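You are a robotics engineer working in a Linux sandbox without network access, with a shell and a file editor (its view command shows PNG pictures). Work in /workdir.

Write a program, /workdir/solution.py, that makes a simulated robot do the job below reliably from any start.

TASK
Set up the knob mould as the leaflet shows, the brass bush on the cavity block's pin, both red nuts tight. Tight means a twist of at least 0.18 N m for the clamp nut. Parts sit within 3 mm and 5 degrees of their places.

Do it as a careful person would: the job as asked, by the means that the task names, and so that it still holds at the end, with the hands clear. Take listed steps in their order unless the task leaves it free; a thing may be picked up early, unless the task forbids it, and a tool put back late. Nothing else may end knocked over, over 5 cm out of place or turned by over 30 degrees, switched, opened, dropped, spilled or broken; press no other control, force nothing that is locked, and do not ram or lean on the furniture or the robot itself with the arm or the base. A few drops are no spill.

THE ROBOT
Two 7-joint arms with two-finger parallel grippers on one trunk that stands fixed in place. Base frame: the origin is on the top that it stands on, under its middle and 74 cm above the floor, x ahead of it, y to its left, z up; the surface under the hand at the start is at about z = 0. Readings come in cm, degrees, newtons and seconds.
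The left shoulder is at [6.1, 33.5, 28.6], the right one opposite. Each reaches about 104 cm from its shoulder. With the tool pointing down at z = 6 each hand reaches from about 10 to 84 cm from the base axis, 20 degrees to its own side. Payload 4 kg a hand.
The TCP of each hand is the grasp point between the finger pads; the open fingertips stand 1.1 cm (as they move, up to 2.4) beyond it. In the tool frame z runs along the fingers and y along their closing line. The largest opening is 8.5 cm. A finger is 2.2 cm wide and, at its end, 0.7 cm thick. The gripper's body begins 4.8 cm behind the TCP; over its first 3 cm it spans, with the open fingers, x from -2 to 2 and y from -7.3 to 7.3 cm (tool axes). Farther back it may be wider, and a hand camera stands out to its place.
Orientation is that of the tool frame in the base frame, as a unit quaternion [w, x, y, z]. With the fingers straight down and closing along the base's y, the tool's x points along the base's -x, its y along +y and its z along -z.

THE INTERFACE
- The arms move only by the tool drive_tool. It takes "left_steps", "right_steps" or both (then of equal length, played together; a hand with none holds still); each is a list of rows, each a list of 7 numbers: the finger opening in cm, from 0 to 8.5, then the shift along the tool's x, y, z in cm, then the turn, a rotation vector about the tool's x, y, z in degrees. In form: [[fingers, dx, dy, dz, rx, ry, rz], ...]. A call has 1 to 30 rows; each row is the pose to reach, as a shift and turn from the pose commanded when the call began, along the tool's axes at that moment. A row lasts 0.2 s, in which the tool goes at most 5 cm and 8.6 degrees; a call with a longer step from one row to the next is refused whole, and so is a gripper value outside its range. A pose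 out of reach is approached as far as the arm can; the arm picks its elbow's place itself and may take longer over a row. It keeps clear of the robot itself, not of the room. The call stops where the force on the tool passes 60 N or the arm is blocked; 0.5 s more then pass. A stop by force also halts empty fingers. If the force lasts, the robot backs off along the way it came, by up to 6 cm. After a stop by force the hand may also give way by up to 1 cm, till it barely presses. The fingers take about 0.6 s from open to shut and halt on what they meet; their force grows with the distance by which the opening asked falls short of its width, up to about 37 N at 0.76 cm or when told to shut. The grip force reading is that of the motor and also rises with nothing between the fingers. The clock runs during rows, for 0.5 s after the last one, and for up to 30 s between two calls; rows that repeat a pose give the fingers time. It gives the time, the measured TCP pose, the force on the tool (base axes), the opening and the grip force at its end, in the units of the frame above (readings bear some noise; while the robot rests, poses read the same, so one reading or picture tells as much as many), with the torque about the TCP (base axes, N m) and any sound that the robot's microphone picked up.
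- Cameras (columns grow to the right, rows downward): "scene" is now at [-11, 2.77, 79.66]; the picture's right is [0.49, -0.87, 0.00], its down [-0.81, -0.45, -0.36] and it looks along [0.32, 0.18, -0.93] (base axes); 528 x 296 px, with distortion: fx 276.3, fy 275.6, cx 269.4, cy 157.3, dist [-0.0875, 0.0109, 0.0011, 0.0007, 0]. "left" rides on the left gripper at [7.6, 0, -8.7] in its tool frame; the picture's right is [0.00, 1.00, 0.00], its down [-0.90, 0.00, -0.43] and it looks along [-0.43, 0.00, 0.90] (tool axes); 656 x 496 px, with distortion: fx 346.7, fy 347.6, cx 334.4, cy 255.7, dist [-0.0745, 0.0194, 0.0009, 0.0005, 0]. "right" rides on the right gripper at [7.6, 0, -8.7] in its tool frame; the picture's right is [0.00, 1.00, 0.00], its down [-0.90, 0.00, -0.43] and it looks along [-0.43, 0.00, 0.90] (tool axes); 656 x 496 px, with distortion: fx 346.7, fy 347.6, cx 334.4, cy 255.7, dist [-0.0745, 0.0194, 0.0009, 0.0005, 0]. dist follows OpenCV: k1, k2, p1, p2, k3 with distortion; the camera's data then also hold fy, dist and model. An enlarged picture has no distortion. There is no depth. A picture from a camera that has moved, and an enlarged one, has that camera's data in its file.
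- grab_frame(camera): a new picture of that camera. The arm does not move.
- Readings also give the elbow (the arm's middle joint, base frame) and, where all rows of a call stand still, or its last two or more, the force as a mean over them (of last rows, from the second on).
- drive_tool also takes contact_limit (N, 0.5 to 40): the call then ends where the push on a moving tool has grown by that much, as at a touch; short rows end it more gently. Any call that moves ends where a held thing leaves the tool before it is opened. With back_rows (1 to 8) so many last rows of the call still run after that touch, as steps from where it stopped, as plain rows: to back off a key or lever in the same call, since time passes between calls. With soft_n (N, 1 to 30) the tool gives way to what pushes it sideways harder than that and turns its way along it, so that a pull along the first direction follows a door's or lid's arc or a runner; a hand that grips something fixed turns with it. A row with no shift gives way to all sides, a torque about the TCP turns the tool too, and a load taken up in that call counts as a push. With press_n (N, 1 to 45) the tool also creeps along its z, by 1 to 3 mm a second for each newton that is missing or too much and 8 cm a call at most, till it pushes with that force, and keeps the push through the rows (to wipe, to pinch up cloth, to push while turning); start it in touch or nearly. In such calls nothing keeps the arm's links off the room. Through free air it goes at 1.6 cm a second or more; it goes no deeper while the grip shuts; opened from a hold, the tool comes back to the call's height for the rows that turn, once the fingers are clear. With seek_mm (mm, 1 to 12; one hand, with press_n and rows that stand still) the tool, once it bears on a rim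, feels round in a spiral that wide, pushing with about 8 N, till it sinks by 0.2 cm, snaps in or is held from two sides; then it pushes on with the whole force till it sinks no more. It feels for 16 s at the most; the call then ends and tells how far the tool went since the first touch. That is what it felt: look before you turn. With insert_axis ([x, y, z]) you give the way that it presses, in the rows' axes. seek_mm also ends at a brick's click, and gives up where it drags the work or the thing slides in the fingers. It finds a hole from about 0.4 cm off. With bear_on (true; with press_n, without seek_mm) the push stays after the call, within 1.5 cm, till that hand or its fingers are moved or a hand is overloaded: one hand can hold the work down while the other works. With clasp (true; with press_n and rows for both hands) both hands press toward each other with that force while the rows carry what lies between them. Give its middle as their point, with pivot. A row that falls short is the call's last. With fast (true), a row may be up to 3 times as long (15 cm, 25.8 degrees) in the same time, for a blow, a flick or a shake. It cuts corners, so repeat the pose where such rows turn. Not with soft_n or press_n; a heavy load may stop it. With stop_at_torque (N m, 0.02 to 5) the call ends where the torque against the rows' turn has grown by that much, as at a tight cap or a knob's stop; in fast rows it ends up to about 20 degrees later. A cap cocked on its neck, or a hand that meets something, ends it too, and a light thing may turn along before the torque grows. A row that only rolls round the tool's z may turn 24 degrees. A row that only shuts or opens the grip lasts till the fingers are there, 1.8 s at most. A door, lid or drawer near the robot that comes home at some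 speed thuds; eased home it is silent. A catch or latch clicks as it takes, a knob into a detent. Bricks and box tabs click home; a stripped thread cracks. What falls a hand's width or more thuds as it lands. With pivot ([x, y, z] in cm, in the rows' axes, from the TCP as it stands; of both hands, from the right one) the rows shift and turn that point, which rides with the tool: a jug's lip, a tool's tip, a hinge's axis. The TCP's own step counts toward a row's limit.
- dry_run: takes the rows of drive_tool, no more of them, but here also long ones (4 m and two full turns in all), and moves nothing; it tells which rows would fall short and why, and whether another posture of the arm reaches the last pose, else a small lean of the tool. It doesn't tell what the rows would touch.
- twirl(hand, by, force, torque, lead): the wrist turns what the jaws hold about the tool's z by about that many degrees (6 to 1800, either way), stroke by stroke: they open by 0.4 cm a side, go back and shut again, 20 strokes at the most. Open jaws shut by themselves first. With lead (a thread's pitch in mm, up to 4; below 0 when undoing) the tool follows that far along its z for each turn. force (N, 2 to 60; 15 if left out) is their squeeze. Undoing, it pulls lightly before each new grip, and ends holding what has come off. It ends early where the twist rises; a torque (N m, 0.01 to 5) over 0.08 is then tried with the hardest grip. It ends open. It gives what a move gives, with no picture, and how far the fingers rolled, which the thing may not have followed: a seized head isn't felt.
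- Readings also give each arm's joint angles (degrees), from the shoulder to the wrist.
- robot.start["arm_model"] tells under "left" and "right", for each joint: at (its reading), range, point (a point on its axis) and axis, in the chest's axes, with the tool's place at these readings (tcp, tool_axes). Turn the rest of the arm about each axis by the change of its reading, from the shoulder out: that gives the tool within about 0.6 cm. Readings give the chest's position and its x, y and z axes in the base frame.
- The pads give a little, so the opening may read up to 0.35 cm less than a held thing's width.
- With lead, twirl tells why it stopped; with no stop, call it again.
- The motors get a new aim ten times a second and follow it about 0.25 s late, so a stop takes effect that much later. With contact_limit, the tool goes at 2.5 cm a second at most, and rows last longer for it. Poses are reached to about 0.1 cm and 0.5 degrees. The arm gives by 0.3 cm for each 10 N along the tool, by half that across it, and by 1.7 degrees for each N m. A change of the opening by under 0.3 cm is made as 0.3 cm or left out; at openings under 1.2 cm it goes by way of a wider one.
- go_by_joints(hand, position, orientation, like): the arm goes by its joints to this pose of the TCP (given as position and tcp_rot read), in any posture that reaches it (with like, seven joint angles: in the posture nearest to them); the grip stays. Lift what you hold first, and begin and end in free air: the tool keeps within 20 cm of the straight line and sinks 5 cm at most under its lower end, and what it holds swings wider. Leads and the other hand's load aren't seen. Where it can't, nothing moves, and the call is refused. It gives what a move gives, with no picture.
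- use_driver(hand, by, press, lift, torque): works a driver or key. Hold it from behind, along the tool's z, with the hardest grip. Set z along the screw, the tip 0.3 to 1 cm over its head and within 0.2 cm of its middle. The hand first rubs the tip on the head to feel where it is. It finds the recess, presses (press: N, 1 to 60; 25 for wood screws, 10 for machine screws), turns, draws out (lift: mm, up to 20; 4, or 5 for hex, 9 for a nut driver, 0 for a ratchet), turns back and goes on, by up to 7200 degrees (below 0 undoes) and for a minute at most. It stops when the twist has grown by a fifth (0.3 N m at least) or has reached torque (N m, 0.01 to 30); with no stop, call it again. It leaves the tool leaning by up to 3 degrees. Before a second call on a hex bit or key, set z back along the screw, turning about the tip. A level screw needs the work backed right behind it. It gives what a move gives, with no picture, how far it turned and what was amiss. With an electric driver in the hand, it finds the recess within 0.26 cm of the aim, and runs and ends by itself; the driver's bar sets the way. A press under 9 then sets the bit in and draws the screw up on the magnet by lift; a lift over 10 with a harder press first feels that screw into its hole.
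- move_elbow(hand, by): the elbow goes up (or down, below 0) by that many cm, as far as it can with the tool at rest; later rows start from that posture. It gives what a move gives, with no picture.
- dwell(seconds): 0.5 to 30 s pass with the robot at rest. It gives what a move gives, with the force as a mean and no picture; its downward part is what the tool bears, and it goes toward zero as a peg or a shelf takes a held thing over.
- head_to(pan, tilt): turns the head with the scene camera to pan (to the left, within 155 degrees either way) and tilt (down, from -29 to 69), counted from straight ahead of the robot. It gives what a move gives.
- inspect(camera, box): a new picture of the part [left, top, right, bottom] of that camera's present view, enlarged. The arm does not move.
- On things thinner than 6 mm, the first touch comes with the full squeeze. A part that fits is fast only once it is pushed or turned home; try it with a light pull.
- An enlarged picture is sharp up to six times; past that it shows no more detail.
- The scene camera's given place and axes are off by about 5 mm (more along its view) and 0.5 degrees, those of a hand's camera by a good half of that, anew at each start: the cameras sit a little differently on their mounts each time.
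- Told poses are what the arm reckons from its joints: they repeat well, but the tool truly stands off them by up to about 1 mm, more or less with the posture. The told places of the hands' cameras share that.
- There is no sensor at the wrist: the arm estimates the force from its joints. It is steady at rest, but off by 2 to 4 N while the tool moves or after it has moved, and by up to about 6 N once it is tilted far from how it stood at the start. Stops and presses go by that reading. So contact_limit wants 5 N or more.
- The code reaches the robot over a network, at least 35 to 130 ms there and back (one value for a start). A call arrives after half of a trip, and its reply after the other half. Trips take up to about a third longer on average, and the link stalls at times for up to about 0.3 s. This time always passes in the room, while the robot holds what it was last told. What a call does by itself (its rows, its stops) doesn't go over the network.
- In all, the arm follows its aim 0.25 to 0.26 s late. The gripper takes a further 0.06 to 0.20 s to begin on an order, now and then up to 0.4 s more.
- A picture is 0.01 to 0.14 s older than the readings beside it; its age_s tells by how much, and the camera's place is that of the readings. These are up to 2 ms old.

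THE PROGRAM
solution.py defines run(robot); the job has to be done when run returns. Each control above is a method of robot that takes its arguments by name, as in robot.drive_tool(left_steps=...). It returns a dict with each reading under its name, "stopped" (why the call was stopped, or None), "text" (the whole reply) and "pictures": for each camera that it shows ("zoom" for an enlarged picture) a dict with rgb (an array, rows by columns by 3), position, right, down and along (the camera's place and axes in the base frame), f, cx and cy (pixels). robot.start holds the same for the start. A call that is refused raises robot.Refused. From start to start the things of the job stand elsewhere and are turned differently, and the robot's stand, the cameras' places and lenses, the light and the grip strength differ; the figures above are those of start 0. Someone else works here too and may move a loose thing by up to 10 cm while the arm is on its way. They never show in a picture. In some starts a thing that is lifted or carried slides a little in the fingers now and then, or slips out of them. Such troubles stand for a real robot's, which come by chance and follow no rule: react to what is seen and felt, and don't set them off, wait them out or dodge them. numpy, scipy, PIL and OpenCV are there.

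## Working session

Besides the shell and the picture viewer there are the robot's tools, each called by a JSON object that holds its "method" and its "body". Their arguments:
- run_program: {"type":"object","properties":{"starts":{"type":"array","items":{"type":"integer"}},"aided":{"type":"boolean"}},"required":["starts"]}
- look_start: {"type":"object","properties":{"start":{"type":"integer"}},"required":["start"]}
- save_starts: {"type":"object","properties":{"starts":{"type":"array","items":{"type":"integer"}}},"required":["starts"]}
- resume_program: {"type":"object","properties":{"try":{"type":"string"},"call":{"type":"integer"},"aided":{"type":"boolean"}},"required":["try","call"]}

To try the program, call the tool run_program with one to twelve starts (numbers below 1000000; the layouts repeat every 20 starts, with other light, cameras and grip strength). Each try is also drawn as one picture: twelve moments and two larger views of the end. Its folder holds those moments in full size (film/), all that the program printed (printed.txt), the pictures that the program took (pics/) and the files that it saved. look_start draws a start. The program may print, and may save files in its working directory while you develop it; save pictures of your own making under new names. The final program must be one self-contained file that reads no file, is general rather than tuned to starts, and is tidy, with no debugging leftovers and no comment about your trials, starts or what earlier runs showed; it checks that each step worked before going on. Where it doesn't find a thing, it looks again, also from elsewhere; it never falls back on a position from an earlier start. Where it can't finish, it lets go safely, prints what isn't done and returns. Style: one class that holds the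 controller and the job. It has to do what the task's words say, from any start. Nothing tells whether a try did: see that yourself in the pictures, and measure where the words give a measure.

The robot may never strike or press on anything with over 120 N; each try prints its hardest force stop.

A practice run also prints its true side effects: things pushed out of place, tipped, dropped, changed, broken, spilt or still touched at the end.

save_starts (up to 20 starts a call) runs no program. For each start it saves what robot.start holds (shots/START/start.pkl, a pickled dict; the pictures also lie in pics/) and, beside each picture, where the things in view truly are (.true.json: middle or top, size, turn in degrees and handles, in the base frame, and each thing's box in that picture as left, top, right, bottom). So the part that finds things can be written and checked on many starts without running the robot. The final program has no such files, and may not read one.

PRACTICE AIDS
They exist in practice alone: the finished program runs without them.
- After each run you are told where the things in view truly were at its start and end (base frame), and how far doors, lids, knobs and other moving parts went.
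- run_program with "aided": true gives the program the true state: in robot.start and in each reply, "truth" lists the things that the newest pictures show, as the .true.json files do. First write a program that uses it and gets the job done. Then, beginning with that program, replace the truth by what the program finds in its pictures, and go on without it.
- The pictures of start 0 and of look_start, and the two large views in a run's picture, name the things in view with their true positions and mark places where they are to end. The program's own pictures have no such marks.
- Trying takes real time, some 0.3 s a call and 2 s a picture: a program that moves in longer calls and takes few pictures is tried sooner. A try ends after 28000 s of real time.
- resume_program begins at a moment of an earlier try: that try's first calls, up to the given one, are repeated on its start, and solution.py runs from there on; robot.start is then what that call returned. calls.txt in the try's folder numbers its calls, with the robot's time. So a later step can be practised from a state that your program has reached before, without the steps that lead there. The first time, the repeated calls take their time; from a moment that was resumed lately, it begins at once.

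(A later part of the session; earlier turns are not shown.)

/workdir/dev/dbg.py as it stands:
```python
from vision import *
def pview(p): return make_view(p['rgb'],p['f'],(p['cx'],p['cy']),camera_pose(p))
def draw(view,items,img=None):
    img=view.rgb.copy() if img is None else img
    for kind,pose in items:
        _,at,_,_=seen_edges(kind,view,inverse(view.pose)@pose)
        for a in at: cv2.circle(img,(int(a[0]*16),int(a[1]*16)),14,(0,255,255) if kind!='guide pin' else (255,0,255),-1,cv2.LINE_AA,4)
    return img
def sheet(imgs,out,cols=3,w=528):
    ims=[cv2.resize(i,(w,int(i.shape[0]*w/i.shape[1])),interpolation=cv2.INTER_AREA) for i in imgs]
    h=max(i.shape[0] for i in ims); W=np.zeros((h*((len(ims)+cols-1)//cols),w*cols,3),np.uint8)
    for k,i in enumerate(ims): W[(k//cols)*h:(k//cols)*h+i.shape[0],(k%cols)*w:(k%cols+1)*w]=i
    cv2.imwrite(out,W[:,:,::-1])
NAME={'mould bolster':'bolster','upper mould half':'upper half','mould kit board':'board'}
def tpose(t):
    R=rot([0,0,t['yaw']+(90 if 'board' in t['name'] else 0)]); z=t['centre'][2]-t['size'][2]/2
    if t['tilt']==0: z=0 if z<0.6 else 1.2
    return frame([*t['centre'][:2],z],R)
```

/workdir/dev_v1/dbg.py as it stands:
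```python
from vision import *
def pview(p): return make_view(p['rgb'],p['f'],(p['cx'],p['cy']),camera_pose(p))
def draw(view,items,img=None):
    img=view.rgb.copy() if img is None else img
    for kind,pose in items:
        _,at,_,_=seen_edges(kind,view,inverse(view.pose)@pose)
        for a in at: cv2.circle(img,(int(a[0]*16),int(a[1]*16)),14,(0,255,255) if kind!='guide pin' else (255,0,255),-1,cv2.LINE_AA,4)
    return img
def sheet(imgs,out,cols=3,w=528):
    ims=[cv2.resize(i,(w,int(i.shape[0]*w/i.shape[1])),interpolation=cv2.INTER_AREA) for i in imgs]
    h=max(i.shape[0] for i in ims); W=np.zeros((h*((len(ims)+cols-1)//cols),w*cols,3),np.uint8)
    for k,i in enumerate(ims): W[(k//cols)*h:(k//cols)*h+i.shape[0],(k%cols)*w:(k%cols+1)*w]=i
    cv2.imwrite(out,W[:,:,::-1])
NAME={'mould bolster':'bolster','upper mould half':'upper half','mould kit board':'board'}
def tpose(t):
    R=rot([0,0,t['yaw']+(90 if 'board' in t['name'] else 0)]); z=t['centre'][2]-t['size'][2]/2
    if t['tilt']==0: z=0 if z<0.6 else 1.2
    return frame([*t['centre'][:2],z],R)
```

```bash
cd /workdir; cat dev/find.py dev/debug.py dev/sumr.py dev/build.py dev/ov.py
```

```text
from vision import *
# ---------------------------------------------------------------- finding things

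USUAL_SUPPORT = {'bolster': 0.85, 'closed mould': 0.82, 'upper half': 0.88, 'cavity block': 0.8, 'sprue bush': 0.93,
                 'clamp nut': 0.64, 'brass bush': 0.88, 'guide pin': 0.78}
RESTING_TILTS = {'guide pin': (0, 90), 'brass bush': (0, 90), 'clamp nut': (0, 90, 180),
                 'sprue bush': (0, 57, 90, 180), 'cavity block': (0, 90, 152)}
RING = np.array([rot(angle * UP)[:, 0] for angle in range(0, 360, 15)])


def top_of(kind, pose):
    """The height of a slab's top."""
    slab = SHAPES[kind].solids[0]
    return apply(pose, slab.middle + slab.half * UP)[2]


def ground(points, floors):
    """The height of the surface under each point: the table's, or the top of one of these (kind, pose)."""
    points = np.asarray(points, float)
    result = np.zeros(points.shape[:-1])
    for kind, pose in floors:
        inside = (np.abs(apply(inverse(pose), points)[..., :2]) < SHAPES[kind].solids[0].half[:2]).all(-1)
        result = np.maximum(result, inside * top_of(kind, pose))
    return result


@functools.lru_cache(None)
def body_points(kind):
    """Points on all edges of the part and on its sides."""
    return np.vstack([outline(kind, np.array(eye))[0] for eye in ((99.0, 0, 0), (0, 99.0, 0))])


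def lowest(kind, pose):
    return apply(pose, body_points(kind))[:, 2].min()


def resting(kind, axes, place, level):
    """The part's pose with these axes, its middle over place and its lowest point on that level."""
    foot = np.asarray(place, float) - axes @ (size(kind)[1] / 2 * UP)
    return frame([foot[0], foot[1], level - (body_points(kind) @ axes[2]).min()], axes)


def attitudes(kind, tilts):
    """The axes of a round part at these tilts, toward all sides."""
    return [rot(angle * UP) @ rot([0, slant, 0]) for slant in tilts
            for angle in np.linspace(0, 360, max(1, round(24 * math.sin(math.radians(slant)))), endpoint=False)
            if kind not in REVERSIBLE or (slant, angle) < (90, 180)]


def ways_to_rest(kind, near, eye, floors, askew):
    """Poses in which a part seen from eye at about the pose near may lie, each with the spread to fit it with.

    These are its usual ways to lie on a surface or across its edge; or, if askew, all attitudes."""
    ray, upright = middle_of(kind, near) - eye, rot(heading(near[:3, 0]) * UP)
    disc = (max(size(kind)[0], size(kind)[1] / 2) + 0.7) * np.vstack([RING, RING / 2])
    sink = 0.3 if kind in BLOCKS else 0.002
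    ways = []
    for level in {0.0} | {top_of(*floor) for floor in floors}:
        place = eye + ray * (level + size(kind)[1] / 2 - eye[2]) / ray[2]
        heights = ground(place + disc, floors)
        if level not in heights:
            continue
        if askew:
            choices = [(axes, [1, 1, 0.8, 9, 9, 9]) for axes in attitudes(kind, range(0, 181, 15))]
        else:
            flat = [upright] if kind in BLOCKS else attitudes(kind, RESTING_TILTS[kind])
            choices = [(axes, [1, 1, sink, 1, 1, 8]) for axes in flat]
            hinge = np.cross((heights > level) @ disc, UP)
            if np.linalg.norm(hinge) > 1:
                angles = (5, 10, 15) if kind in BLOCKS else (74, 82) if kind == 'guide pin' else (18, 30, 42)
                choices += [(rot(angle * hinge / np.linalg.norm(hinge)) @ upright, [1, 1, sink, 6, 6, 8]) for angle in angles]
        ways += [(resting(kind, axes, place, level), spread) for axes, spread in choices]
    return ways


def borne(kind, pose, floors):
    """Whether a part could rest at this pose: it neither floats nor is sunk in the surface under it."""
    middle, points = middle_of(kind, pose), apply(pose, body_points(kind))
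    under = ground(middle + 0.6 * (points - middle), floors)
    return kind in BLOCKS or 8 < tilt(pose) < 86 or abs(points[:, 2].min() - under.max()) < 0.5


def fits(kind, view, near, radius, floors, askew):
    """The part fitted to the view in its likeliest ways to rest within radius of the pose near."""
    eye = view.pose[:3, 3]
    coarse = reduced(view, (8 if kind in BLOCKS else 14) / scale_at(view, near[:3, 3]))
    matches = [(found, spread) for pose, spread in ways_to_rest(kind, near, eye, floors, askew)
               for _, found in slide(kind, coarse, pose, radius) if askew or borne(kind, found, floors)]
    matches.sort(key=lambda match: -evidence(kind, coarse, match[0]))
    tried = matches[:8] if askew else matches[:4] + [match for match in matches[4:] if tilt(match[0]) < 50]
    for start, spread in tried:
        pose = refine(kind, coarse, start, spread, (0.45, 0.3, 0.2) if kind in BLOCKS else (0.3, 0.2) if askew else (0.2,))
        pose = refine(kind, view, pose, spread, (0.15, 0.1, 0.06, 0.04))
        gap, ray = lowest(kind, start) - lowest(kind, pose), middle_of(kind, pose) - eye
        if kind not in BLOCKS and (not askew or abs(gap) < 0.4):
            pose = shifted(pose, ray * gap / ray[2])
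        if askew or borne(kind, pose, floors):
            yield pose


def recognise(kind, view, near, radius, floors, thorough):
    """The part's likeliest pose within radius of the pose near, and its support as a share of the usual one."""
    best, most, share = near, -math.inf, 0.0
    for askew in (False, True):
        if not askew or (thorough and kind not in BLOCKS and share < 0.88):
            for pose in fits(kind, view, near, radius, floors, askew):
                weight = evidence(kind, view, pose) * (0.85 if askew else 1.1 if tilt(pose) < 3 else 1)
                if weight > most and stands_out(kind, view, pose):
                    best, most, share = pose, weight, support(kind, view, pose) / USUAL_SUPPORT[kind] * (0.8 if askew else 1)
    return best, share


def vividness(colour):
    return np.hypot(colour[..., 1], colour[..., 2]) / (colour[..., 0] + 16)


def tinted(colour, kind, slack=0, least=0.43):
    """Which of these Lab colours are the part's."""
    hue = np.degrees(np.arctan2(colour[..., 2], colour[..., 1]))
    return (hue > HUES[kind][0] - slack) & (hue < HUES[kind][1] + slack) & (vividness(colour) > least)


def stands_out(kind, view, pose):
    """Whether a coloured part at this pose shows its colour, with plainer ones round it."""
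    if kind not in HUES:
        return True
    middle = apply(pose, SHAPES[kind].solids[0].middle)
    circle = size(kind)[0] * scale_at(view, middle) * RING[:, :2]
    inner, outer = (sample(view.colour, project(view, middle) + share * circle) for share in (0.75, 1.9))
    return tinted(inner, kind, 8, 0.2).mean() > 0.35 and (vividness(outer) > 0.55).mean() < 0.55


def patches(kind, view):
    """The patches of the part's colour in a plan view, each as the points of its pixels."""
    mask = tinted(cv2.GaussianBlur(view.colour, (0, 0), 1.0), kind) & view.valid
    mask = cv2.morphologyEx(mask.astype(np.uint8), cv2.MORPH_OPEN, np.ones((3, 3)))
    count, labels, stats, _ = cv2.connectedComponentsWithStats(cv2.dilate(mask, np.ones((7, 7))))
    return [on_level(view, np.argwhere((labels == k) & (mask > 0))[:, ::-1], 2.0) for k in range(1, count)
            if stats[k, cv2.CC_STAT_AREA] > 120]


def blanked(view, mask):
    keep = (mask == 0)[..., None]
    return SimpleNamespace(**{**vars(view), 'field': view.field * keep, 'colour': view.colour * keep})


def without(view, covers):
    """The view with these (pose, solids) blanked out."""
    mask = np.zeros(view.valid.shape, np.uint8)
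    for pose, solids in covers:
        for solid in solids:
            around = RING if solid.round else np.sign(RING[3::6]) * [1, 1, 0]
            hull = solid.middle + np.vstack([around + UP, around - UP]) * (solid.half + 0.2)
            cv2.fillConvexPoly(mask, cv2.convexHull(project(view, apply(pose, hull)).astype(np.int32)), 1)
    return blanked(view, mask)


def hints(kind, view, area):
    """Rough poses where the part may be in a plan view of the area, the likeliest first."""
    centre = np.array([area[0] + area[1], area[2] + area[3], 2 * BOARD_TOP]) / 2
    if kind in HUES:
        spots = [patch for patch in patches(kind, view) if np.ptp(patch, axis=0).max() < 2 * size(kind)[0] + 2.5]
        return [frame(patch.mean(0) - UP) for patch in sorted(spots, key=len, reverse=True)[:8]]
    if kind in BLOCKS:
        view, radius = reduced(view, 4 / scale_at(view, centre)), max(area[1] - area[0], area[3] - area[2]) / 2
        found = [match for angle in range(0, 180, 5) for match in slide(kind, view, frame(centre, rot(angle * UP)), radius, 2)]
    else:
        vivid = cv2.dilate((vividness(view.colour) > 0.5).astype(np.uint8), np.ones((7, 7)))
        view, found = blanked(view, vivid), []
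        for x, y in itertools.product(np.arange(area[0] + 4, area[1], 8), np.arange(area[2] + 4, area[3], 8)):
            found += slide(kind, view, frame([x, y, BOARD_TOP / 2]), 4.2, 2)
            for angle in range(0, 180, 10):
                found += slide(kind, view, resting(kind, rot(angle * UP) @ rot([0, 90, 0]), [x, y, 0], 0.6), 4.2)
    chosen = []
    for _, pose in sorted(found, key=lambda match: -match[0]):
        if len(chosen) < 8 and all(np.linalg.norm(middle_of(kind, pose) - middle_of(kind, other)) > 2 for other in chosen):
            chosen.append(pose)
    return chosen


def find_board(view, area):
    """The board's pose in a plan view of the area; the view's camera is corrected so that it lies on the table."""
    centre = np.array([area[0] + area[1], area[2] + area[3], 0]) / 2
    scale = scale_at(view, centre)
    coarse = reduced(view, 3 / scale)
    matches = [match for angle in range(-20, 21, 2) for match in slide('board', coarse, frame(centre, rot(angle * UP)), 28)]
    board = max(matches, key=lambda match: match[0])[1]
    for picture, reaches in ((reduced(view, 7 / scale), (1.5, 1.0, 0.6, 0.4, 0.3)), (view, (0.3, 0.2, 0.15))):
        values = adjust('board', picture, lambda v: inverse(view.pose @ twist(v[:6])) @ board @ twist(v[6:]),
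                        [0.5, 0.5, 0.8, 0.5, 0.5, 0.5, 9, 9, 0.001, 0.001, 0.001, 9], reaches)
        view.pose, board = view.pose @ twist(values[:6]), board @ twist(values[6:])
    return board


def find_parts(view, area, wanted, floors, covers, allowed, thorough=False):
    """The wanted parts {kind: count} in a plan view, away from what covers hide, at places that are allowed."""
    found, covers = [], list(covers)
    for kind, count in wanted.items():
        free = without(view, covers)
        rough = [pose for pose in hints(kind, free, area) if allowed(kind, pose)][:3 if kind in BLOCKS else 8]
        seen = [recognise(kind, free, pose, 1.2, floors, thorough) for pose in rough]
        for pose, score in sorted(seen, key=lambda fit: -fit[1]):
            same = [part for part in found if part.kind == kind]
            if score > 0.64 and len(same) < count and allowed(kind, pose) and all(
                    np.linalg.norm((middle_of(kind, pose) - middle_of(kind, part.pose))[:2]) > 1.5 for part in same):
                found.append(SimpleNamespace(kind=kind, pose=pose, score=score))
                covers.append((pose, SHAPES[kind].solids))
    return found


def find_in_hand(kind, view, near):
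    """The pose of a part that may have slid or swung between the fingers, in the tool's frame, and its support."""
    coarse = reduced(view, 14 / scale_at(view, near[:3, 3]))
    starts = [displaced(kind, near, [0, 0, z, 0, turn, 0]) for z in np.arange(-1.0, 1.5, 0.2) for turn in range(-18, 19, 6)]
    starts = [near] + sorted(starts, key=lambda pose: -evidence(kind, coarse, pose))[:3]
    spread = [0.2, 0.05, 0.2, 0.5, 3, 0.5] if kind in BLOCKS else [0.002, 0.03, 0.2, 0.1, 1.5, 0.1]
    poses = [refine(kind, view, pose, spread, (0.2, 0.12, 0.07, 0.04)) for pose in starts]
    best = max(poses, key=lambda pose: evidence(kind, view, pose) * (1.15 if pose is poses[0] else 1))
    return best, support(kind, view, best)


def find_in_seat(kind, view, seat, depth):
    """The pose of a part that stands on the seat's axis, up to depth over it, and its support."""
    coarse = reduced(view, 20 / scale_at(view, seat[:3, 3]))
    start = max((seat @ frame(height * UP) for height in np.arange(-0.1, depth, 0.1)),
                key=lambda pose: evidence(kind, coarse, pose))
    pose = refine(kind, view, start, [0.002, 0.002, 0.3, 0.7, 0.7, 0.5], (0.12, 0.07, 0.04))
    return pose, support(kind, view, pose)


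def solve_mount(sightings, level):
    """How a camera sits off its told place, from (told camera pose, bolster pose) as seen from several sides.

    level is the height at which the bolster lies flat, or None. Also gives its pose and the error that is left."""
    corners = np.array([[x, y, PLATE] for x in (-5.0, 5.0) for y in (-3.0, 3.0)])
    first = sightings[0][1]

    def errors(values):
        pose = first @ twist(values[6:])
        true = apply(pose, corners)
        misses = [apply(camera @ twist(values[:6]) @ inverse(camera) @ seen, corners) - true for camera, seen in sightings]
        flat = np.zeros(4) if level is None else true[:, 2] - level - PLATE
        return np.r_[np.ravel(misses) / 0.08, values[:6] / 0.3, flat / 0.02]

    values = least_squares(errors, np.zeros(12)).x
    return twist(values[:6]), first @ twist(values[6:]), 0.08 * float(errors(values)[:12 * len(sightings)].std())


# ---- dev only
import time as _time, traceback as _tb, pickle as _pk
_N={'mould bolster':'bolster','upper mould half':'upper half'}
_print=print
_F=[]
def print(*a):
    if not _F: _F.append(open('log.txt','w'))
    _print(*a,file=_F[0],flush=True)
    if str(a[0]).startswith(('Setback','Not done','The mould is','While','calls')): _print(*[str(x)[:110] for x in a])
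class _Spy:
    def __init__(s,r): s.r=r; s.n=0; s.truth={}; s.start=r.start; s.Refused=r.Refused; s.pics=0
    def __getattr__(s,k):
        f=getattr(s.r,k)
        def g(**kw):
            s.n+=1; r=f(**kw)
            if k=='inspect': s.truth=r.get('truth') or []; s.pics+=1
            if k=='dry_run' and 'every row' not in r['text']: print('   #%d dry:'%s.n,r['text'][:150].replace('\n',' '))
            elif r.get('stopped') and ('contact_limit' not in kw or 'as much as was asked' not in r['stopped']): print('   #%d stopped:'%s.n,r['stopped'])
            for l in r['text'].split('\n'):
                if 'sound' in l[:12] or 'heard' in l: print('   #%d'%s.n,l[:120])
            return r
        return g
def _log(self,tag,*a):
    R=self.robot; head='  #%d t%.0f %s %s'%(R.n,self.reading['t'],self.hand[0],tag)
    if tag in('see','load','seat'):
        th,pose,score,view=a[:4]; k=th.kind
        W=self.pose()@pose if tag=='load' else pose; m=middle_of(k,W)
        if k in('bolster','closed mould'): m=apply(W,[0,0,3.4])
        tr=[t for t in R.truth if _N.get(t['name'],t['name'])==k.replace('closed mould','bolster')]
        e=''
        if tr:
            t=min(tr,key=lambda t:np.linalg.norm(t['centre']-m)); e=' ERR %s tilt %s'%((m-t['centre']).round(2),t.get('tilt'))
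        if tag=='load': x=' d %s %.1fdeg'%((middle_of(k,pose)-middle_of(k,th.pose)).round(2),between(pose[:3,2],th.pose[:3,2]))
        elif tag=='seat': x=' local %s %.1fdeg'%(a[4][:3,3].round(2),tilt(a[4]))
        else: x=' at %s tilt %.1f'%(m.round(2),tilt(W))
        print(head,k,'%.2f'%score+x+e)
        img=view.rgb.copy(); _,at,_,_=seen_edges(k,view,inverse(view.pose)@pose)
        for p in at: cv2.circle(img,(int(p[0]*16),int(p[1]*16)),14,(255,0,255),-1,cv2.LINE_AA,4)
        cv2.imwrite('o%03d_%s.jpg'%(R.n,tag),img[:,:,::-1])
    elif tag=='twirl':
        print(head,self.pose()[:3,3].round(2),[l[:130] for l in a[0].split('\n') if not l.startswith(('t:','left','right','chest','head'))])
    else: print(head,*a)
MouldSetter.log=_log
_sv=MouldSetter.survey
def _survey(self):
    _sv(self); print('  #%d survey'%self.robot.n,' '.join('%s%s/%.2f/t%d'%(p.kind[:2],middle_of(p.kind,p.pose)[:2].round(1).tolist(),getattr(p,'score',1),tilt(p.pose)) for p in [self.mould]+self.parts if p))
MouldSetter.survey=_survey
def run(robot):
    t=_time.process_time(); s=_Spy(robot); MouldSetter(s).run(); print('calls',s.n,'pics',s.pics,'cpu %.0f'%(_time.process_time()-t))
import sys,glob,re
# compact view of the unusual lines of a batch
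for d in sorted(glob.glob('/workdir/runs/%s*'%sys.argv[1])):
    print('==',d.split('/')[-1]); n=0
    for l in open(d+'/log.txt'):
        l=l.rstrip(); keep=False
        if re.search(r'Setback|Not done|While|stopped: (?!the twist)| seek | search |heard|sound',l) and ' twirl ' not in l: keep=True
        m=re.search(r' load .* (\d\.\d\d) d \[(.*?)\] ([\d.]+)deg',l)
        if m and (float(m[1])<.35 or max(abs(float(x)) for x in m[2].split())>.22 or float(m[3])>6): keep=True
        m=re.search(r' see .*? (-?\d\.\d\d) at .* tilt ([\d.]+)',l)
        if m and (float(m[1])<.8 or float(m[2])>3): keep=True
        m=re.search(r' in (.*?) (-?[\d.]+) \[',l)
        if m and float(m[2])>{'clamp nut':.95,'sprue bush':.65}.get(m[1],.3): keep=True
        m=re.search(r' seat (.*?) (-?\d\.\d\d) local \[(.*?)\]',l)
        if m and (float(m[2])<.6 or (float(m[3].split()[2])>.14 and m[1]!='clamp nut')): keep=True
        m=re.search(r' cal (\w+) .*\] ([\d.]+)',l)
        if m and (m[1]=='False' or float(m[2])>.025): keep=True
        m=re.search(r' grip .* (\d+)$',l)
        if m and int(m[1])>3: keep=True
        if keep:
            n+=1
            if n<=int(sys.argv[2] if len(sys.argv)>2 else 25): print(re.sub(r' +',' ',l)[:150])
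import sys,re
out=''
for f in ('geo','shapes','vision','find','arm','job'):
    s=open('/workdir/dev/%s.py'%f).read()
    if f!='geo': s='\n\n'+s.split('\n',1)[1]
    out+=s
if 'final' in sys.argv:
    out=re.sub(r'\n    def log\(self, \*values\):\n        pass\n','',out)
    out=re.sub(r'^ *self\.log\(.*\n','',out,flags=re.M)
else: out+=open('/workdir/dev/debug.py').read()
open('/workdir/solution.py','w').write(out)
compile(out,'solution.py','exec'); print(out.count('\n'),'lines')
import sys,glob,cv2
sys.path.insert(0,'/workdir/dev')
from dbg import sheet
d=glob.glob('/workdir/runs/%s*'%sys.argv[1])[0]
ims=[]
for n in sys.argv[2:]:
    for f in sorted(glob.glob('%s/o%s*.jpg'%(d,n if '_' in n else '%03d_'%int(n)))):
        i=cv2.imread(f)[:,:,::-1].copy(); s=min(440/i.shape[1],360/i.shape[0]); i=cv2.resize(i,None,fx=s,fy=s,interpolation=cv2.INTER_AREA)
        i=cv2.copyMakeBorder(i,0,360-i.shape[0],0,440-i.shape[1],cv2.BORDER_CONSTANT); cv2.putText(i,f.split('/')[-1][:-4],(3,16),0,.55,(255,255,0),2); ims.append(i)
sheet(ims,'/workdir/m0.png',min(3,len(ims)),440)
```

{"method": "run_program", "body": {"starts": [0,4,13,14], "aided": true}}

```text
start 0: the program ran to its end; ended at 1120 s after 677 calls; force stops 2, the hardest at 60 N; side effects: none; picture: runs/019_start0/film.png
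truly, at the start (base frame, cm): mould bolster middle [25.0, 16.0, 4.6], turned -178.0 degrees; cavity block middle [15.2, -8.7, 2.1], turned -135.0 degrees; brass bush middle [15.3, 10.1, 0.8], turned -88.0 degrees; upper mould half middle [34.0, 27.9, 2.6], turned -18.0 degrees; sprue bush middle [30.8, -18.0, 2.2], turned -85.0 degrees; clamp nut middle [40.6, -0.2, 1.9], turned 144.0 degrees; clamp nut middle [36.8, 17.3, 1.9], turned -71.0 degrees; leaflet middle [57.7, 4.8, 13.3], turned -88.0 degrees; mould kit board middle [31.2, 8.3, 1.2], turned -91.0 degrees
truly, at the end (base frame, cm): mould bolster middle [25.0, 16.1, 4.6], turned -178.0 degrees; guide pin middle [28.4, 17.9, 4.2], turned -143.0 degrees; guide pin middle [21.7, 14.3, 4.2], turned -173.0 degrees; upper mould half middle [25.1, 16.1, 4.8], turned -178.0 degrees; sprue bush middle [25.1, 16.1, 6.4], turned -111.0 degrees; clamp nut middle [30.6, 16.3, 6.9], turned 92.0 degrees; clamp nut middle [19.4, 15.8, 6.9], turned -81.0 degrees; microfibre cloth middle [30.8, -36.3, 2.0], its own corners [[29.7, -34.8, 0.1], [25.3, -43.2, 0.1], [38.1, -37.6, 0.1], [37.3, -25.9, 0.1]], 22% lying open
Setback: the guide pin has slipped from the fingers.
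Setback: the upper half has slipped from the fingers.
Setback: the clamp nut does not go in.
The mould is set up.
calls 677 pics 160 cpu 92

start 4: the program ran to its end; ended at 927 s after 497 calls; force stops 0; side effects: none; picture: runs/019_start4/film.png
truly, at the start (base frame, cm): mould bolster middle [23.8, 9.8, 4.6], turned -88.0 degrees; cavity block middle [15.2, 9.2, 2.3], turned 96.0 degrees; upper mould half middle [34.9, 35.1, 2.6], turned -175.0 degrees; sprue bush middle [26.4, -17.1, 2.2], turned 41.0 degrees; clamp nut middle [28.8, -1.6, 1.9], turned 20.0 degrees; clamp nut middle [40.8, 17.5, 1.9], turned 10.0 degrees; leaflet middle [57.2, 7.5, 13.3], turned -89.0 degrees; mould kit board middle [30.3, 10.0, 1.2], turned -88.0 degrees; microfibre cloth middle [30.8, -41.3, 2.0], its own corners [[29.7, -39.8, 0.1], [25.3, -48.2, 0.1], [38.0, -42.7, 0.1], [37.3, -31.0, 0.1]], 22% lying open
truly, at the end (base frame, cm): mould bolster middle [23.7, 9.8, 4.6], turned -89.0 degrees; guide pin middle [25.4, 6.5, 4.2], turned 98.0 degrees; guide pin middle [21.9, 13.2, 4.2], turned 9.0 degrees; upper mould half middle [23.6, 9.9, 4.8], turned 91.0 degrees; sprue bush middle [23.6, 9.9, 6.4], turned 41.0 degrees; clamp nut middle [23.6, 15.4, 6.9], turned -52.0 degrees; clamp nut middle [23.7, 4.2, 6.9], turned -48.0 degrees; microfibre cloth middle [30.8, -41.3, 2.0], its own corners [[29.7, -39.8, 0.1], [25.3, -48.2, 0.1], [38.0, -42.7, 0.1], [37.3, -31.0, 0.1]], 22% lying open
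Setback: the guide pin has slipped from the fingers.
Setback: the guide pin is not where it was seen.
Setback: the upper half has slipped from the fingers.
The mould is set up.
calls 497 pics 137 cpu 93

start 13: the program ran to its end; ended at 468 s after 409 calls; force stops 0; side effects: none; picture: runs/019_start13/film.png
truly, at the start (base frame, cm): mould bolster middle [14.3, -16.6, 4.1], turned -1.0 degrees; cavity block middle [13.5, 5.5, 1.5], turned -58.0 degrees; upper mould half middle [28.7, 14.5, 2.6], turned -132.0 degrees; sprue bush middle [35.5, -25.6, 2.2], turned 46.0 degrees; clamp nut middle [28.2, -18.0, 1.9], turned -80.0 degrees; clamp nut middle [43.9, -13.2, 1.9], turned -168.0 degrees; leaflet middle [57.5, -10.4, 13.3], turned -90.0 degrees; microfibre cloth middle [30.8, -56.3, 2.0], its own corners [[29.6, -54.8, 0.1], [25.3, -63.2, 0.1], [38.0, -57.7, 0.1], [37.3, -46.0, 0.1]], 22% lying open; mould kit board middle [31.9, -11.9, 1.2], turned -90.0 degrees
truly, at the end (base frame, cm): mould bolster middle [35.9, -6.0, 4.6], turned 58.0 degrees; guide pin middle [35.6, -9.8, 4.2], turned 164.0 degrees; guide pin middle [36.2, -2.2, 4.2], turned 148.0 degrees; cavity block middle [13.5, 5.5, 1.5], turned -58.0 degrees; brass bush middle [25.1, -4.2, 2.0], turned 23.0 degrees; upper mould half middle [28.7, 14.5, 2.6], turned -132.0 degrees; sprue bush middle [35.5, -25.6, 2.2], turned 46.0 degrees; clamp nut middle [28.2, -18.0, 1.9], turned -80.0 degrees; clamp nut middle [43.9, -13.2, 1.9], turned -168.0 degrees; microfibre cloth middle [30.8, -56.3, 2.0], its own corners [[29.6, -54.8, 0.1], [25.3, -63.2, 0.1], [38.0, -57.7, 0.1], [37.3, -46.0, 0.1]], 22% lying open
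Setback: the bolster is not where it was seen.
Setback: the bolster is not where it was seen.
Setback: the bolster is not where it was seen.
Setback: the bolster is not where it was seen.
Setback: the bolster is not where it was seen.
Setback: the bolster is not where it was seen.
Setback: the bolster is not where it was seen.
Setback: the bolster is not where it was seen.
Setback: the bolster is not where it was seen.
Setback: the bolster is not where it was seen.
Setback: the bolster is not where it was seen.
Setback: the bolster is not where it was seen.
Setback: the bolster is not where it was seen.
Setback: the bolster is not where it was seen.
Not done: cavity block, brass bush, upper half, sprue bush, clamp nut, clamp nut.
calls 409 pics 168 cpu 79

start 14: the program ran to its end; ended at 858 s after 411 calls; force stops 0; side effects: none; picture: runs/019_start14/film.png
truly, at the start (base frame, cm): mould bolster middle [11.2, 2.1, 4.3], turned 84.0 degrees; cavity block middle [17.2, -16.7, 2.7], turned -29.0 degrees; brass bush middle [8.9, -16.8, 0.8], turned 30.0 degrees; upper mould half middle [27.0, 15.8, 2.6], turned -119.0 degrees; sprue bush middle [27.0, -22.8, 2.2], turned 134.0 degrees; clamp nut middle [36.2, 9.9, 1.9], turned -27.0 degrees; clamp nut middle [32.5, -9.9, 1.9], turned 68.0 degrees; leaflet middle [52.3, -5.3, 13.3], turned -89.0 degrees; microfibre cloth middle [25.8, -46.3, 2.0], its own corners [[24.7, -44.8, 0.1], [20.3, -53.2, 0.1], [33.1, -47.6, 0.1], [32.3, -35.9, 0.1]], 22% lying open; mould kit board middle [25.9, 1.0, 1.2], turned -90.0 degrees
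truly, at the end (base frame, cm): mould bolster middle [25.5, -3.1, 4.6], turned 25.0 degrees; guide pin middle [23.2, -6.1, 4.2], turned 113.0 degrees; upper mould half middle [25.5, -3.2, 4.8], turned -155.0 degrees; sprue bush middle [25.5, -3.3, 6.5], turned 128.0 degrees; clamp nut middle [20.5, -5.5, 6.9], turned -2.0 degrees; clamp nut middle [30.6, -0.8, 6.9], turned 21.0 degrees; microfibre cloth middle [25.8, -46.3, 2.0], its own corners [[24.7, -44.8, 0.1], [20.3, -53.2, 0.1], [33.1, -47.6, 0.1], [32.3, -35.9, 0.1]], 22% lying open
Setback: the guide pin has slipped from the fingers.
The mould is set up.
calls 411 pics 99 cpu 57
```

```bash
cd /workdir; python3 dev/sumr.py 019 40
```

```text
== 019_start0
 #52 stopped: stopped in row 7 (right hand): the held thing left the tool; the commanded pose is now the measured one
 #52 heard: thud
Setback: the guide pin has slipped from the fingers.
 #75 t102 r seat guide pin 0.01 local [-0. -0. -0.13] 0.0deg ERR [17.19 12.01 2.01] tilt 0
 #78 t104 r seat guide pin 0.11 local [-0. 0. -0.03] 0.0deg ERR [6.59 7.64 0.9 ] tilt 0
 #82 t111 r seat guide pin 0.03 local [-0. -0. 1.03] 0.1deg ERR [6.6 7.65 1.96] tilt 0
 #110 t138 r seat guide pin 0.56 local [ 0. -0. 0.08] 0.1deg ERR [0. 0.05 0.01] tilt 0
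 #161 t197 l see cavity block 0.94 at [15.18 -8.69 2. ] tilt 21.3 ERR [ 0.08 0.01 -0.1 ] tilt 21
 #165 t199 l see cavity block 0.93 at [15.12 -8.7 2. ] tilt 21.4 ERR [ 0.02 -0. -0.1 ] tilt 21
 #179 stopped: stopped in row 9 (left hand): the force on the tool passed its limit at 60 N (the readings are from after the stop); the commanded pose
 #179 t215 l in cavity block 0.38 [1.2, 0.7, -2.9]
 #180 stopped: stopped in row 4 (left hand): the force on the tool passed its limit at 60 N (the readings are from after the stop); the commanded pose
 #181 t217 l seek cavity block 0.53 [1.3, 1.6, -4.9]
 #200 t246 r see brass bush 1.00 at [15.35 10.05 0.8 ] tilt 90.1 ERR [ 0.05 -0.05 0. ] tilt 90
 #204 t249 r see brass bush 1.02 at [15.34 10.05 0.8 ] tilt 90.1 ERR [ 0.04 -0.05 0. ] tilt 90
 #225 t279 r see brass bush 0.95 at [27.53 2.73 2. ] tilt 90.1 ERR [0.13 0.03 0. ] tilt 90
 #229 t280 r see brass bush 0.98 at [27.54 2.74 2. ] tilt 90.0 ERR [0.14 0.04 0. ] tilt 90
 #233 t287 r grip brass bush 1.57 45
 #249 t307 r see brass bush 0.98 at [29.46 0.35 1.95] tilt 0.1 ERR [ 0.06 -0.05 -0.05] tilt 180
 #253 t309 r see brass bush 1.04 at [29.49 0.33 1.95] tilt 0.2 ERR [ 0.09 -0.07 -0.05] tilt 180
 #373 stopped: stopped in row 3 (left hand): the held thing left the tool; the commanded pose is now the measured one
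Setback: the upper half has slipped from the fingers.
 #395 t460 r seat upper half -0.02 local [-0. 0. 4.58] 0.0deg ERR [-4.23 15.53 6.77] tilt 0
 #398 t464 r seat upper half 0.17 local [-0.01 -0. 4.07] 0.4deg ERR [-4.19 15.52 6.26] tilt 0
 #402 t470 r seat upper half 0.06 local [ 0. 0. -0.14] 0.1deg ERR [-4.22 15.56 2.05] tilt 0
 #462 stopped: stopped in row 20 (left hand): it sank and bears again, or is held from two sides; the commanded pose is now the measured one
 #463 t546 l seek sprue bush -0.03 [-1.7, 0.3, -4.1]
Setback: the clamp nut does not go in.
 #627 t881 r seat clamp nut 0.14 local [ 0. -0. 0.51] 0.1deg ERR [-11.08 -0.44 0.52] tilt 0
 #630 t884 r seat clamp nut 0.05 local [ 0. -0. 1.54] 0.1deg ERR [-11.07 -0.44 1.54] tilt 0
 #634 t890 r seat clamp nut 0.01 local [ 0. -0. 0.15] 0.0deg ERR [-11.05 -0.45 0.16] tilt 0
== 019_start13
 #25 t45 l see bolster 1.01 at [ 14.36 -16.66 3.95] tilt 5.7 ERR [ 0.06 -0.06 -0.15] tilt 6
 #28 t49 l see bolster 0.98 at [ 14.25 -16.62 4.01] tilt 6.1 ERR [-0.05 -0.02 -0.09] tilt 6
 #31 t52 l see bolster 0.98 at [ 14.26 -16.5 3.94] tilt 5.8 ERR [-0.04 0.1 -0.16] tilt 6
 #34 t56 l see bolster 0.93 at [ 14.43 -16.51 3.96] tilt 5.3 ERR [ 0.13 0.09 -0.14] tilt 6
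 #34 t56 l cal False [-0.15 -0.06 -0.03 -0.11 0.18 0.06] 0.018
 #38 t59 l see bolster 0.99 at [ 14.39 -16.56 3.97] tilt 5.7 ERR [ 0.09 0.04 -0.13] tilt 6
 #42 t60 l see bolster 0.98 at [ 14.39 -16.55 3.97] tilt 5.6 ERR [ 0.09 0.05 -0.13] tilt 6
 #47 t71 l grip bolster 7.2 6
 #87 t120 l load guide pin 0.72 d [-0. 0.01 -0.26] 0.1deg ERR [0.17 0.1 0.14] tilt 1
 #95 t127 l in guide pin 1.07 [1.8, -0.5, -0.5]
 #97 t146 l seek guide pin 0.14 [6.9, -4.3, 1.2]
 #140 t198 r see bolster 0.51 at [35.43 -6.36 5. ] tilt 0.4 ERR [-0.47 -0.36 0.4 ] tilt 0
Setback: the bolster is not where it was seen.
 #159 t216 r see bolster 0.50 at [35.78 -5.85 4.95] tilt 0.6 ERR [-0.12 0.15 0.35] tilt 0
Setback: the bolster is not where it was seen.
 #179 t233 r see bolster 0.53 at [35.68 -6.44 4.5 ] tilt 0.4 ERR [-0.22 -0.44 -0.1 ] tilt 0
Setback: the bolster is not where it was seen.
 #199 t254 r see bolster 0.54 at [35.96 -5.75 4.75] tilt 0.5 ERR [0.06 0.25 0.15] tilt 0
Setback: the bolster is not where it was seen.
 #220 t277 r see bolster 0.55 at [35.93 -5.78 4.73] tilt 0.5 ERR [0.03 0.22 0.13] tilt 0
 #223 t281 r see bolster 0.48 at [35.37 -5.9 4.4 ] tilt 0.7 ERR [-0.53 0.1 -0.2 ] tilt 0
Setback: the bolster is not where it was seen.
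 #244 t303 r see bolster 0.50 at [35.82 -5.82 4.89] tilt 0.8 ERR [-0.08 0.18 0.29] tilt 0
Setback: the bolster is not where it was seen.
 #263 t319 r see bolster 0.47 at [35.53 -5.8 4.9 ] tilt 0.4 ERR [-0.37 0.2 0.3 ] tilt 0
Setback: the bolster is not where it was seen.
 #283 t340 r see bolster 0.55 at [35.95 -5.79 4.74] tilt 0.6 ERR [0.05 0.21 0.14] tilt 0
Setback: the bolster is not where it was seen.
 #303 t363 r see bolster 0.54 at [35.93 -5.78 4.73] tilt 0.5 ERR [0.03 0.22 0.13] tilt 0
Setback: the bolster is not where it was seen.
 #323 t385 r see bolster 0.49 at [35.91 -5.72 4.77] tilt 1.2 ERR [0.01 0.28 0.17] tilt 0
Setback: the bolster is not where it was seen.
 #342 t402 r see bolster 0.51 at [36. -5.71 4.66] tilt 0.4 ERR [0.1 0.29 0.06] tilt 0
Setback: the bolster is not where it was seen.
 #363 t424 r see bolster 0.54 at [35.98 -5.8 4.76] tilt 0.6 ERR [0.08 0.2 0.16] tilt 0
Setback: the bolster is not where it was seen.
 #383 t445 r see bolster 0.49 at [35.59 -5.73 4.91] tilt 0.2 ERR [-0.31 0.27 0.31] tilt 0
Setback: the bolster is not where it was seen.
 #406 t464 r see bolster 0.32 at [35.32 -6.07 4.49] tilt 0.2 ERR [-0.58 -0.07 -0.11] tilt 0
Setback: the bolster is not where it was seen.
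== 019_start14
 #24 t40 l see bolster 1.02 at [10.88 2.06 4.32] tilt 15.0 ERR [-0.32 -0.04 0.02] tilt 15
 #27 t43 l see bolster 0.99 at [10.93 2.06 4.32] tilt 15.0 ERR [-0.27 -0.04 0.02] tilt 15
 #31 t50 l see bolster 0.97 at [11.31 2.25 4.29] tilt 15.2 ERR [ 0.11 0.15 -0.01] tilt 15
 #35 t58 l see bolster 1.00 at [11.31 1.89 4.22] tilt 15.1 ERR [ 0.11 -0.21 -0.08] tilt 15
 #35 t58 l cal False [ 0.03 -0.2 -0.08 0.08 0.1 -0.11] 0.009
 #46 t81 r see bolster 0.93 at [11.35 2.29 4.54] tilt 15.3 ERR [0.15 0.19 0.24] tilt 15
 #51 t86 r see bolster 0.90 at [11.35 2.36 4.58] tilt 15.3 ERR [0.15 0.26 0.28] tilt 15
 #56 t97 r grip bolster 7.2 24
 #58 t99 r load bolster 0.48 d [-0.05 0.06 0.43] 9.3deg ERR [0.09 0.28 0.21] tilt 18
 #109 t161 r seat guide pin 0.56 local [0.01 0.01 0.04] 0.3deg ERR [-0.03 -0.08 -0.03] tilt 0
 #123 stopped: stopped in row 3 (right hand): the held thing left the tool; the commanded pose is now the measured one
Setback: the guide pin has slipped from the fingers.
 #147 t200 r seat guide pin 0.11 local [0. 0. 0.13] 0.0deg ERR [-4.77 -6.01 0.07] tilt 0
 #150 t202 r seat guide pin 0.11 local [ 0. 0. -0.05] 0.0deg ERR [-4.78 -6.01 -0.11] tilt 0
 #153 t207 r seat guide pin 0.05 local [ 0. 0. -0.1] 0.0deg ERR [-4.77 -6.03 -0.16] tilt 0
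 #322 stopped: stopped in row 20 (left hand): it sank and bears again, or is held from two sides; the commanded pose is now the measured one
 #323 t410 l seek sprue bush -0.25 [-0.5, 0.3, -5.0]
 #324 t410 l load sprue bush 0.91 d [-0. 0.03 -0.52] 2.7deg ERR [-0.01 -0.14 0.12] tilt 3
== 019_start4
 #68 stopped: stopped in row 6 (right hand): the held thing left the tool; the commanded pose is now the measured one
Setback: the guide pin has slipped from the fingers.
 #91 t122 r seat guide pin 0.08 local [ 0. 0. -0.03] 0.0deg ERR [ 2.61 -1.28 0.91] tilt 0
 #94 t125 r seat guide pin 0.11 local [ 0. 0. -0.] 0.0deg ERR [ 2.63 -1.33 0.93] tilt 0
 #98 t131 r seat guide pin 0.05 local [ 0. -0. 0.] 0.1deg ERR [ 2.61 -1.35 0.94] tilt 0
 #129 t157 r search [24. 10. 1.] [('guide pin', array([25.7, 6.6, 3.2]), 18, 0.84)]
 #134 t168 r see guide pin 0.71 at [25.68 6.05 2.47] tilt 24.7
 #138 t174 r see guide pin 0.51 at [25.32 6.1 2.97] tilt 37.2
Setback: the guide pin is not where it was seen.
 #160 t198 r seat guide pin 0.09 local [ 0. -0.01 1.06] 0.2deg ERR [ 3.63 -6.77 1. ] tilt 0
 #163 t199 r seat guide pin 0.16 local [0. 0. 0.39] 0.0deg ERR [ 3.61 -6.73 0.32] tilt 0
 #167 t205 r seat guide pin 0.05 local [-0. 0. -0.15] 0.0deg ERR [ 6.18 -8.04 0.78] tilt 0
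 #171 t212 r search [26. 7. 3.] [('guide pin', array([19.3, 14.4, 3.1]), 1, 0.87)]
 #184 t234 r grip guide pin 0.95 20
 #191 t242 r load guide pin 0.75 d [ 0. -0.02 0.32] 1.7deg ERR [-0.15 -0.15 -0.22] tilt 2
 #235 t282 r see cavity block 1.02 at [15.34 9.17 2.26] tilt 34.7 ERR [ 0.14 -0.03 -0.04] tilt 35
 #239 t284 r see cavity block 1.00 at [15.32 9.15 2.27] tilt 34.7 ERR [ 0.12 -0.05 -0.03] tilt 35
 #243 t290 r grip cavity block 3.95 16
 #253 t301 r in cavity block 0.57 [-2.0, -2.6, 0.1]
 #254 stopped: stopped in row 20 (right hand): it sank and bears again, or is held from two sides; the commanded pose is now the measured one
 #255 t318 r seek cavity block 0.59 [-0.7, 0.3, -0.3]
 #256 t318 r load cavity block 0.68 d [-0. 0.02 -0.19] 10.5deg ERR [ 0. -0.17 0.04] tilt 14
 #263 t324 r in cavity block 1.02 [-1.4, -0.5, -2.0]
 #264 stopped: stopped in row 20 (right hand): it sank and bears again, or is held from two sides; the commanded pose is now the measured one
 #265 t330 r seek cavity block 0.42 [-0.7, 1.2, -2.0]
 #266 t330 r load cavity block 0.73 d [-0. -0.01 0. ] 6.4deg ERR [ 0.04 -0.05 -0.01] tilt 6
 #318 stopped: stopped in row 3 (left hand): the held thing left the tool; the commanded pose is now the measured one
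Setback: the upper half has slipped from the fingers.
 #339 t402 l seat upper half 0.14 local [ 0. -0. 0.59] 0.1deg ERR [-11.11 -25.27 2.79] tilt 0
 #342 t406 l seat upper half 0.15 local [-0. 0. 1.18] 0.1deg ERR [-11.14 -25.25 3.39] tilt 0
 #346 t412 l seat upper half 0.07 local [-0. 0. -0.14] 0.1deg ERR [-11.11 -25.28 2.06] tilt 0
 #400 stopped: stopped in row 20 (left hand): it sank and bears again, or is held from two sides; the commanded pose is now the measured one
 #401 t473 l seek sprue bush -0.2 [0.1, -2.5, -5.6]
 #402 t473 l load sprue bush 0.89 d [-0. -0.01 -0.33] 1.1deg ERR [ 0.04 0.05 -0.11] tilt 1
 #406 t477 l seat sprue bush 0.92 local [-0.01 -0.01 0.34] 0.9deg ERR [ 0.08 -0.08 0.1 ] tilt 1
 #454 t705 l seat clamp nut 0.59 local [0. 0. 0.] 0.3deg ERR [-0.09 -0.01 0.01] tilt 0
```

View /workdir/runs/019_start13/film.png

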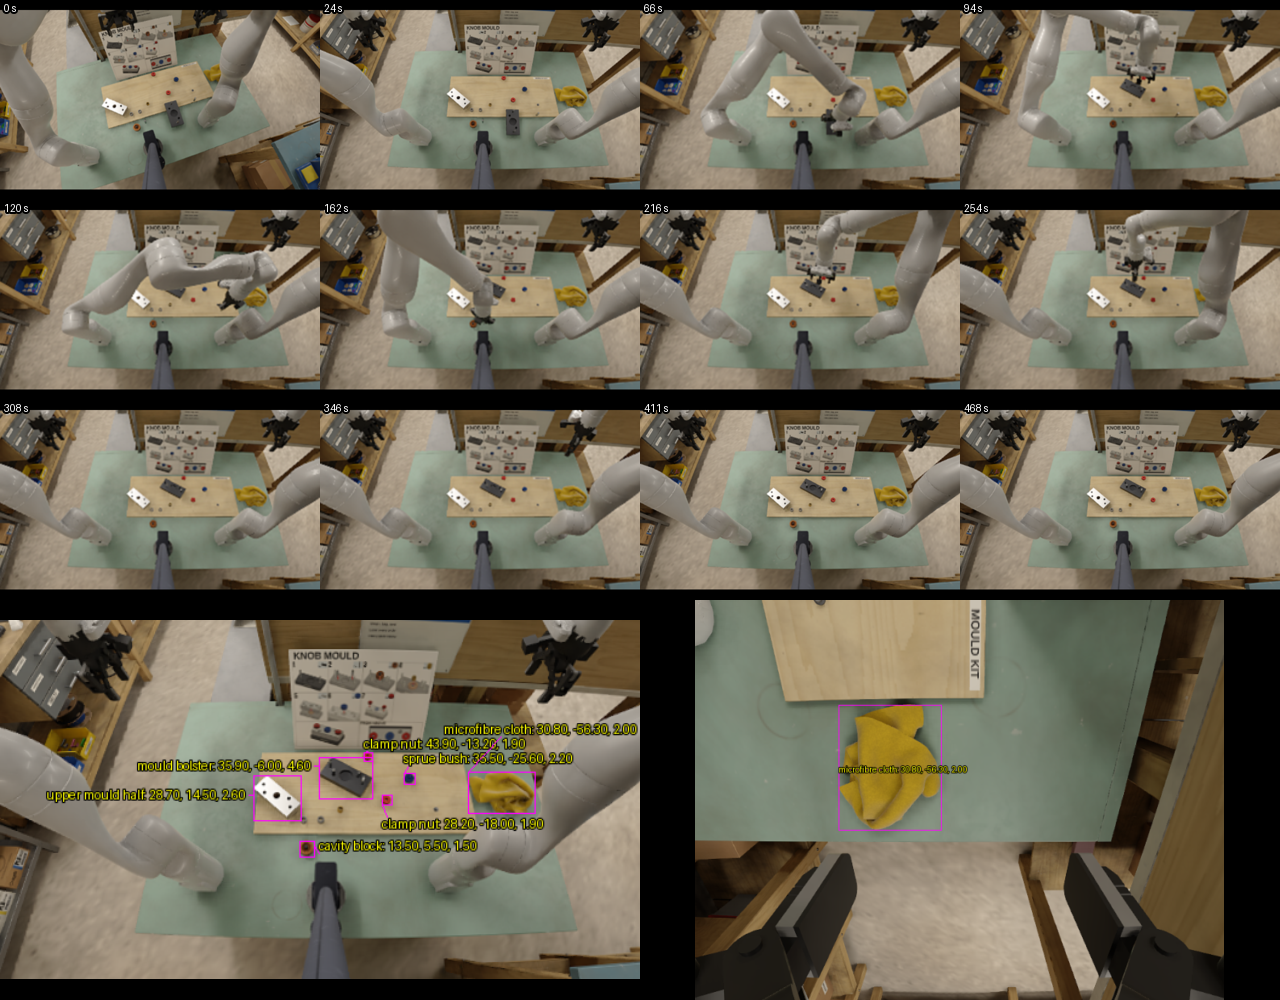

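```bash
cd /workdir; python3 dev/ov.py 019_start13 140 159 220 223 406 25; sed -n 1,200p runs/019_start13/log.txt | grep -n "#1[0-4][0-9]" | cut -c1-170 | head -30
```

```text
26:  #102 t151 l see bolster 0.91 at [35.92 -5.97  4.6 ] tilt 0.0 ERR [ 0.02  0.03 -0.  ] tilt 0
27:  #102 t151 l seat guide pin 0.74 local [ 0.   -0.    0.05] 0.1deg ERR [-0.03  0.05 -0.01] tilt 0
29:  #107 t156 l see guide pin 1.05 at [14.93  0.14  1.94] tilt 0.2 ERR [ 0.03  0.04 -0.06] tilt 0
30:  #111 t158 l see guide pin 1.11 at [14.92  0.14  1.94] tilt 0.3 ERR [ 0.02  0.04 -0.06] tilt 0
31:  #115 t164 l grip guide pin 0.97 0
32:  #117 t166 l load guide pin 0.75 d [-0.   -0.05 -0.01] 0.2deg ERR [ 0.08  0.05 -0.05] tilt 1
33:  #120 t170 l see bolster 0.99 at [35.89 -5.97  4.6 ] tilt 0.0 ERR [-0.01  0.03 -0.  ] tilt 0
34:  #121 t170 l load guide pin 0.74 d [-0.    0.02 -0.03] 0.1deg ERR [0.08 0.03 0.01] tilt 1
35:  #123 t171 l load guide pin 0.72 d [-0.    0.04 -0.05] 0.1deg ERR [0.08 0.01 0.01] tilt 1
36:  #125 t175 l in guide pin 0.06 [1.2, -0.1, 1.4]
37:  #130 t179 l see bolster 1.03 at [35.92 -5.98  4.59] tilt 0.0 ERR [ 0.02  0.02 -0.01] tilt 0
38:  #130 t179 l seat guide pin 0.86 local [0.01 0.01 0.03] 0.5deg ERR [ 0.07  0.01 -0.03] tilt 0
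40:  #140 t198 r see bolster 0.51 at [35.43 -6.36  5.  ] tilt 0.4 ERR [-0.47 -0.36  0.4 ] tilt 0
```

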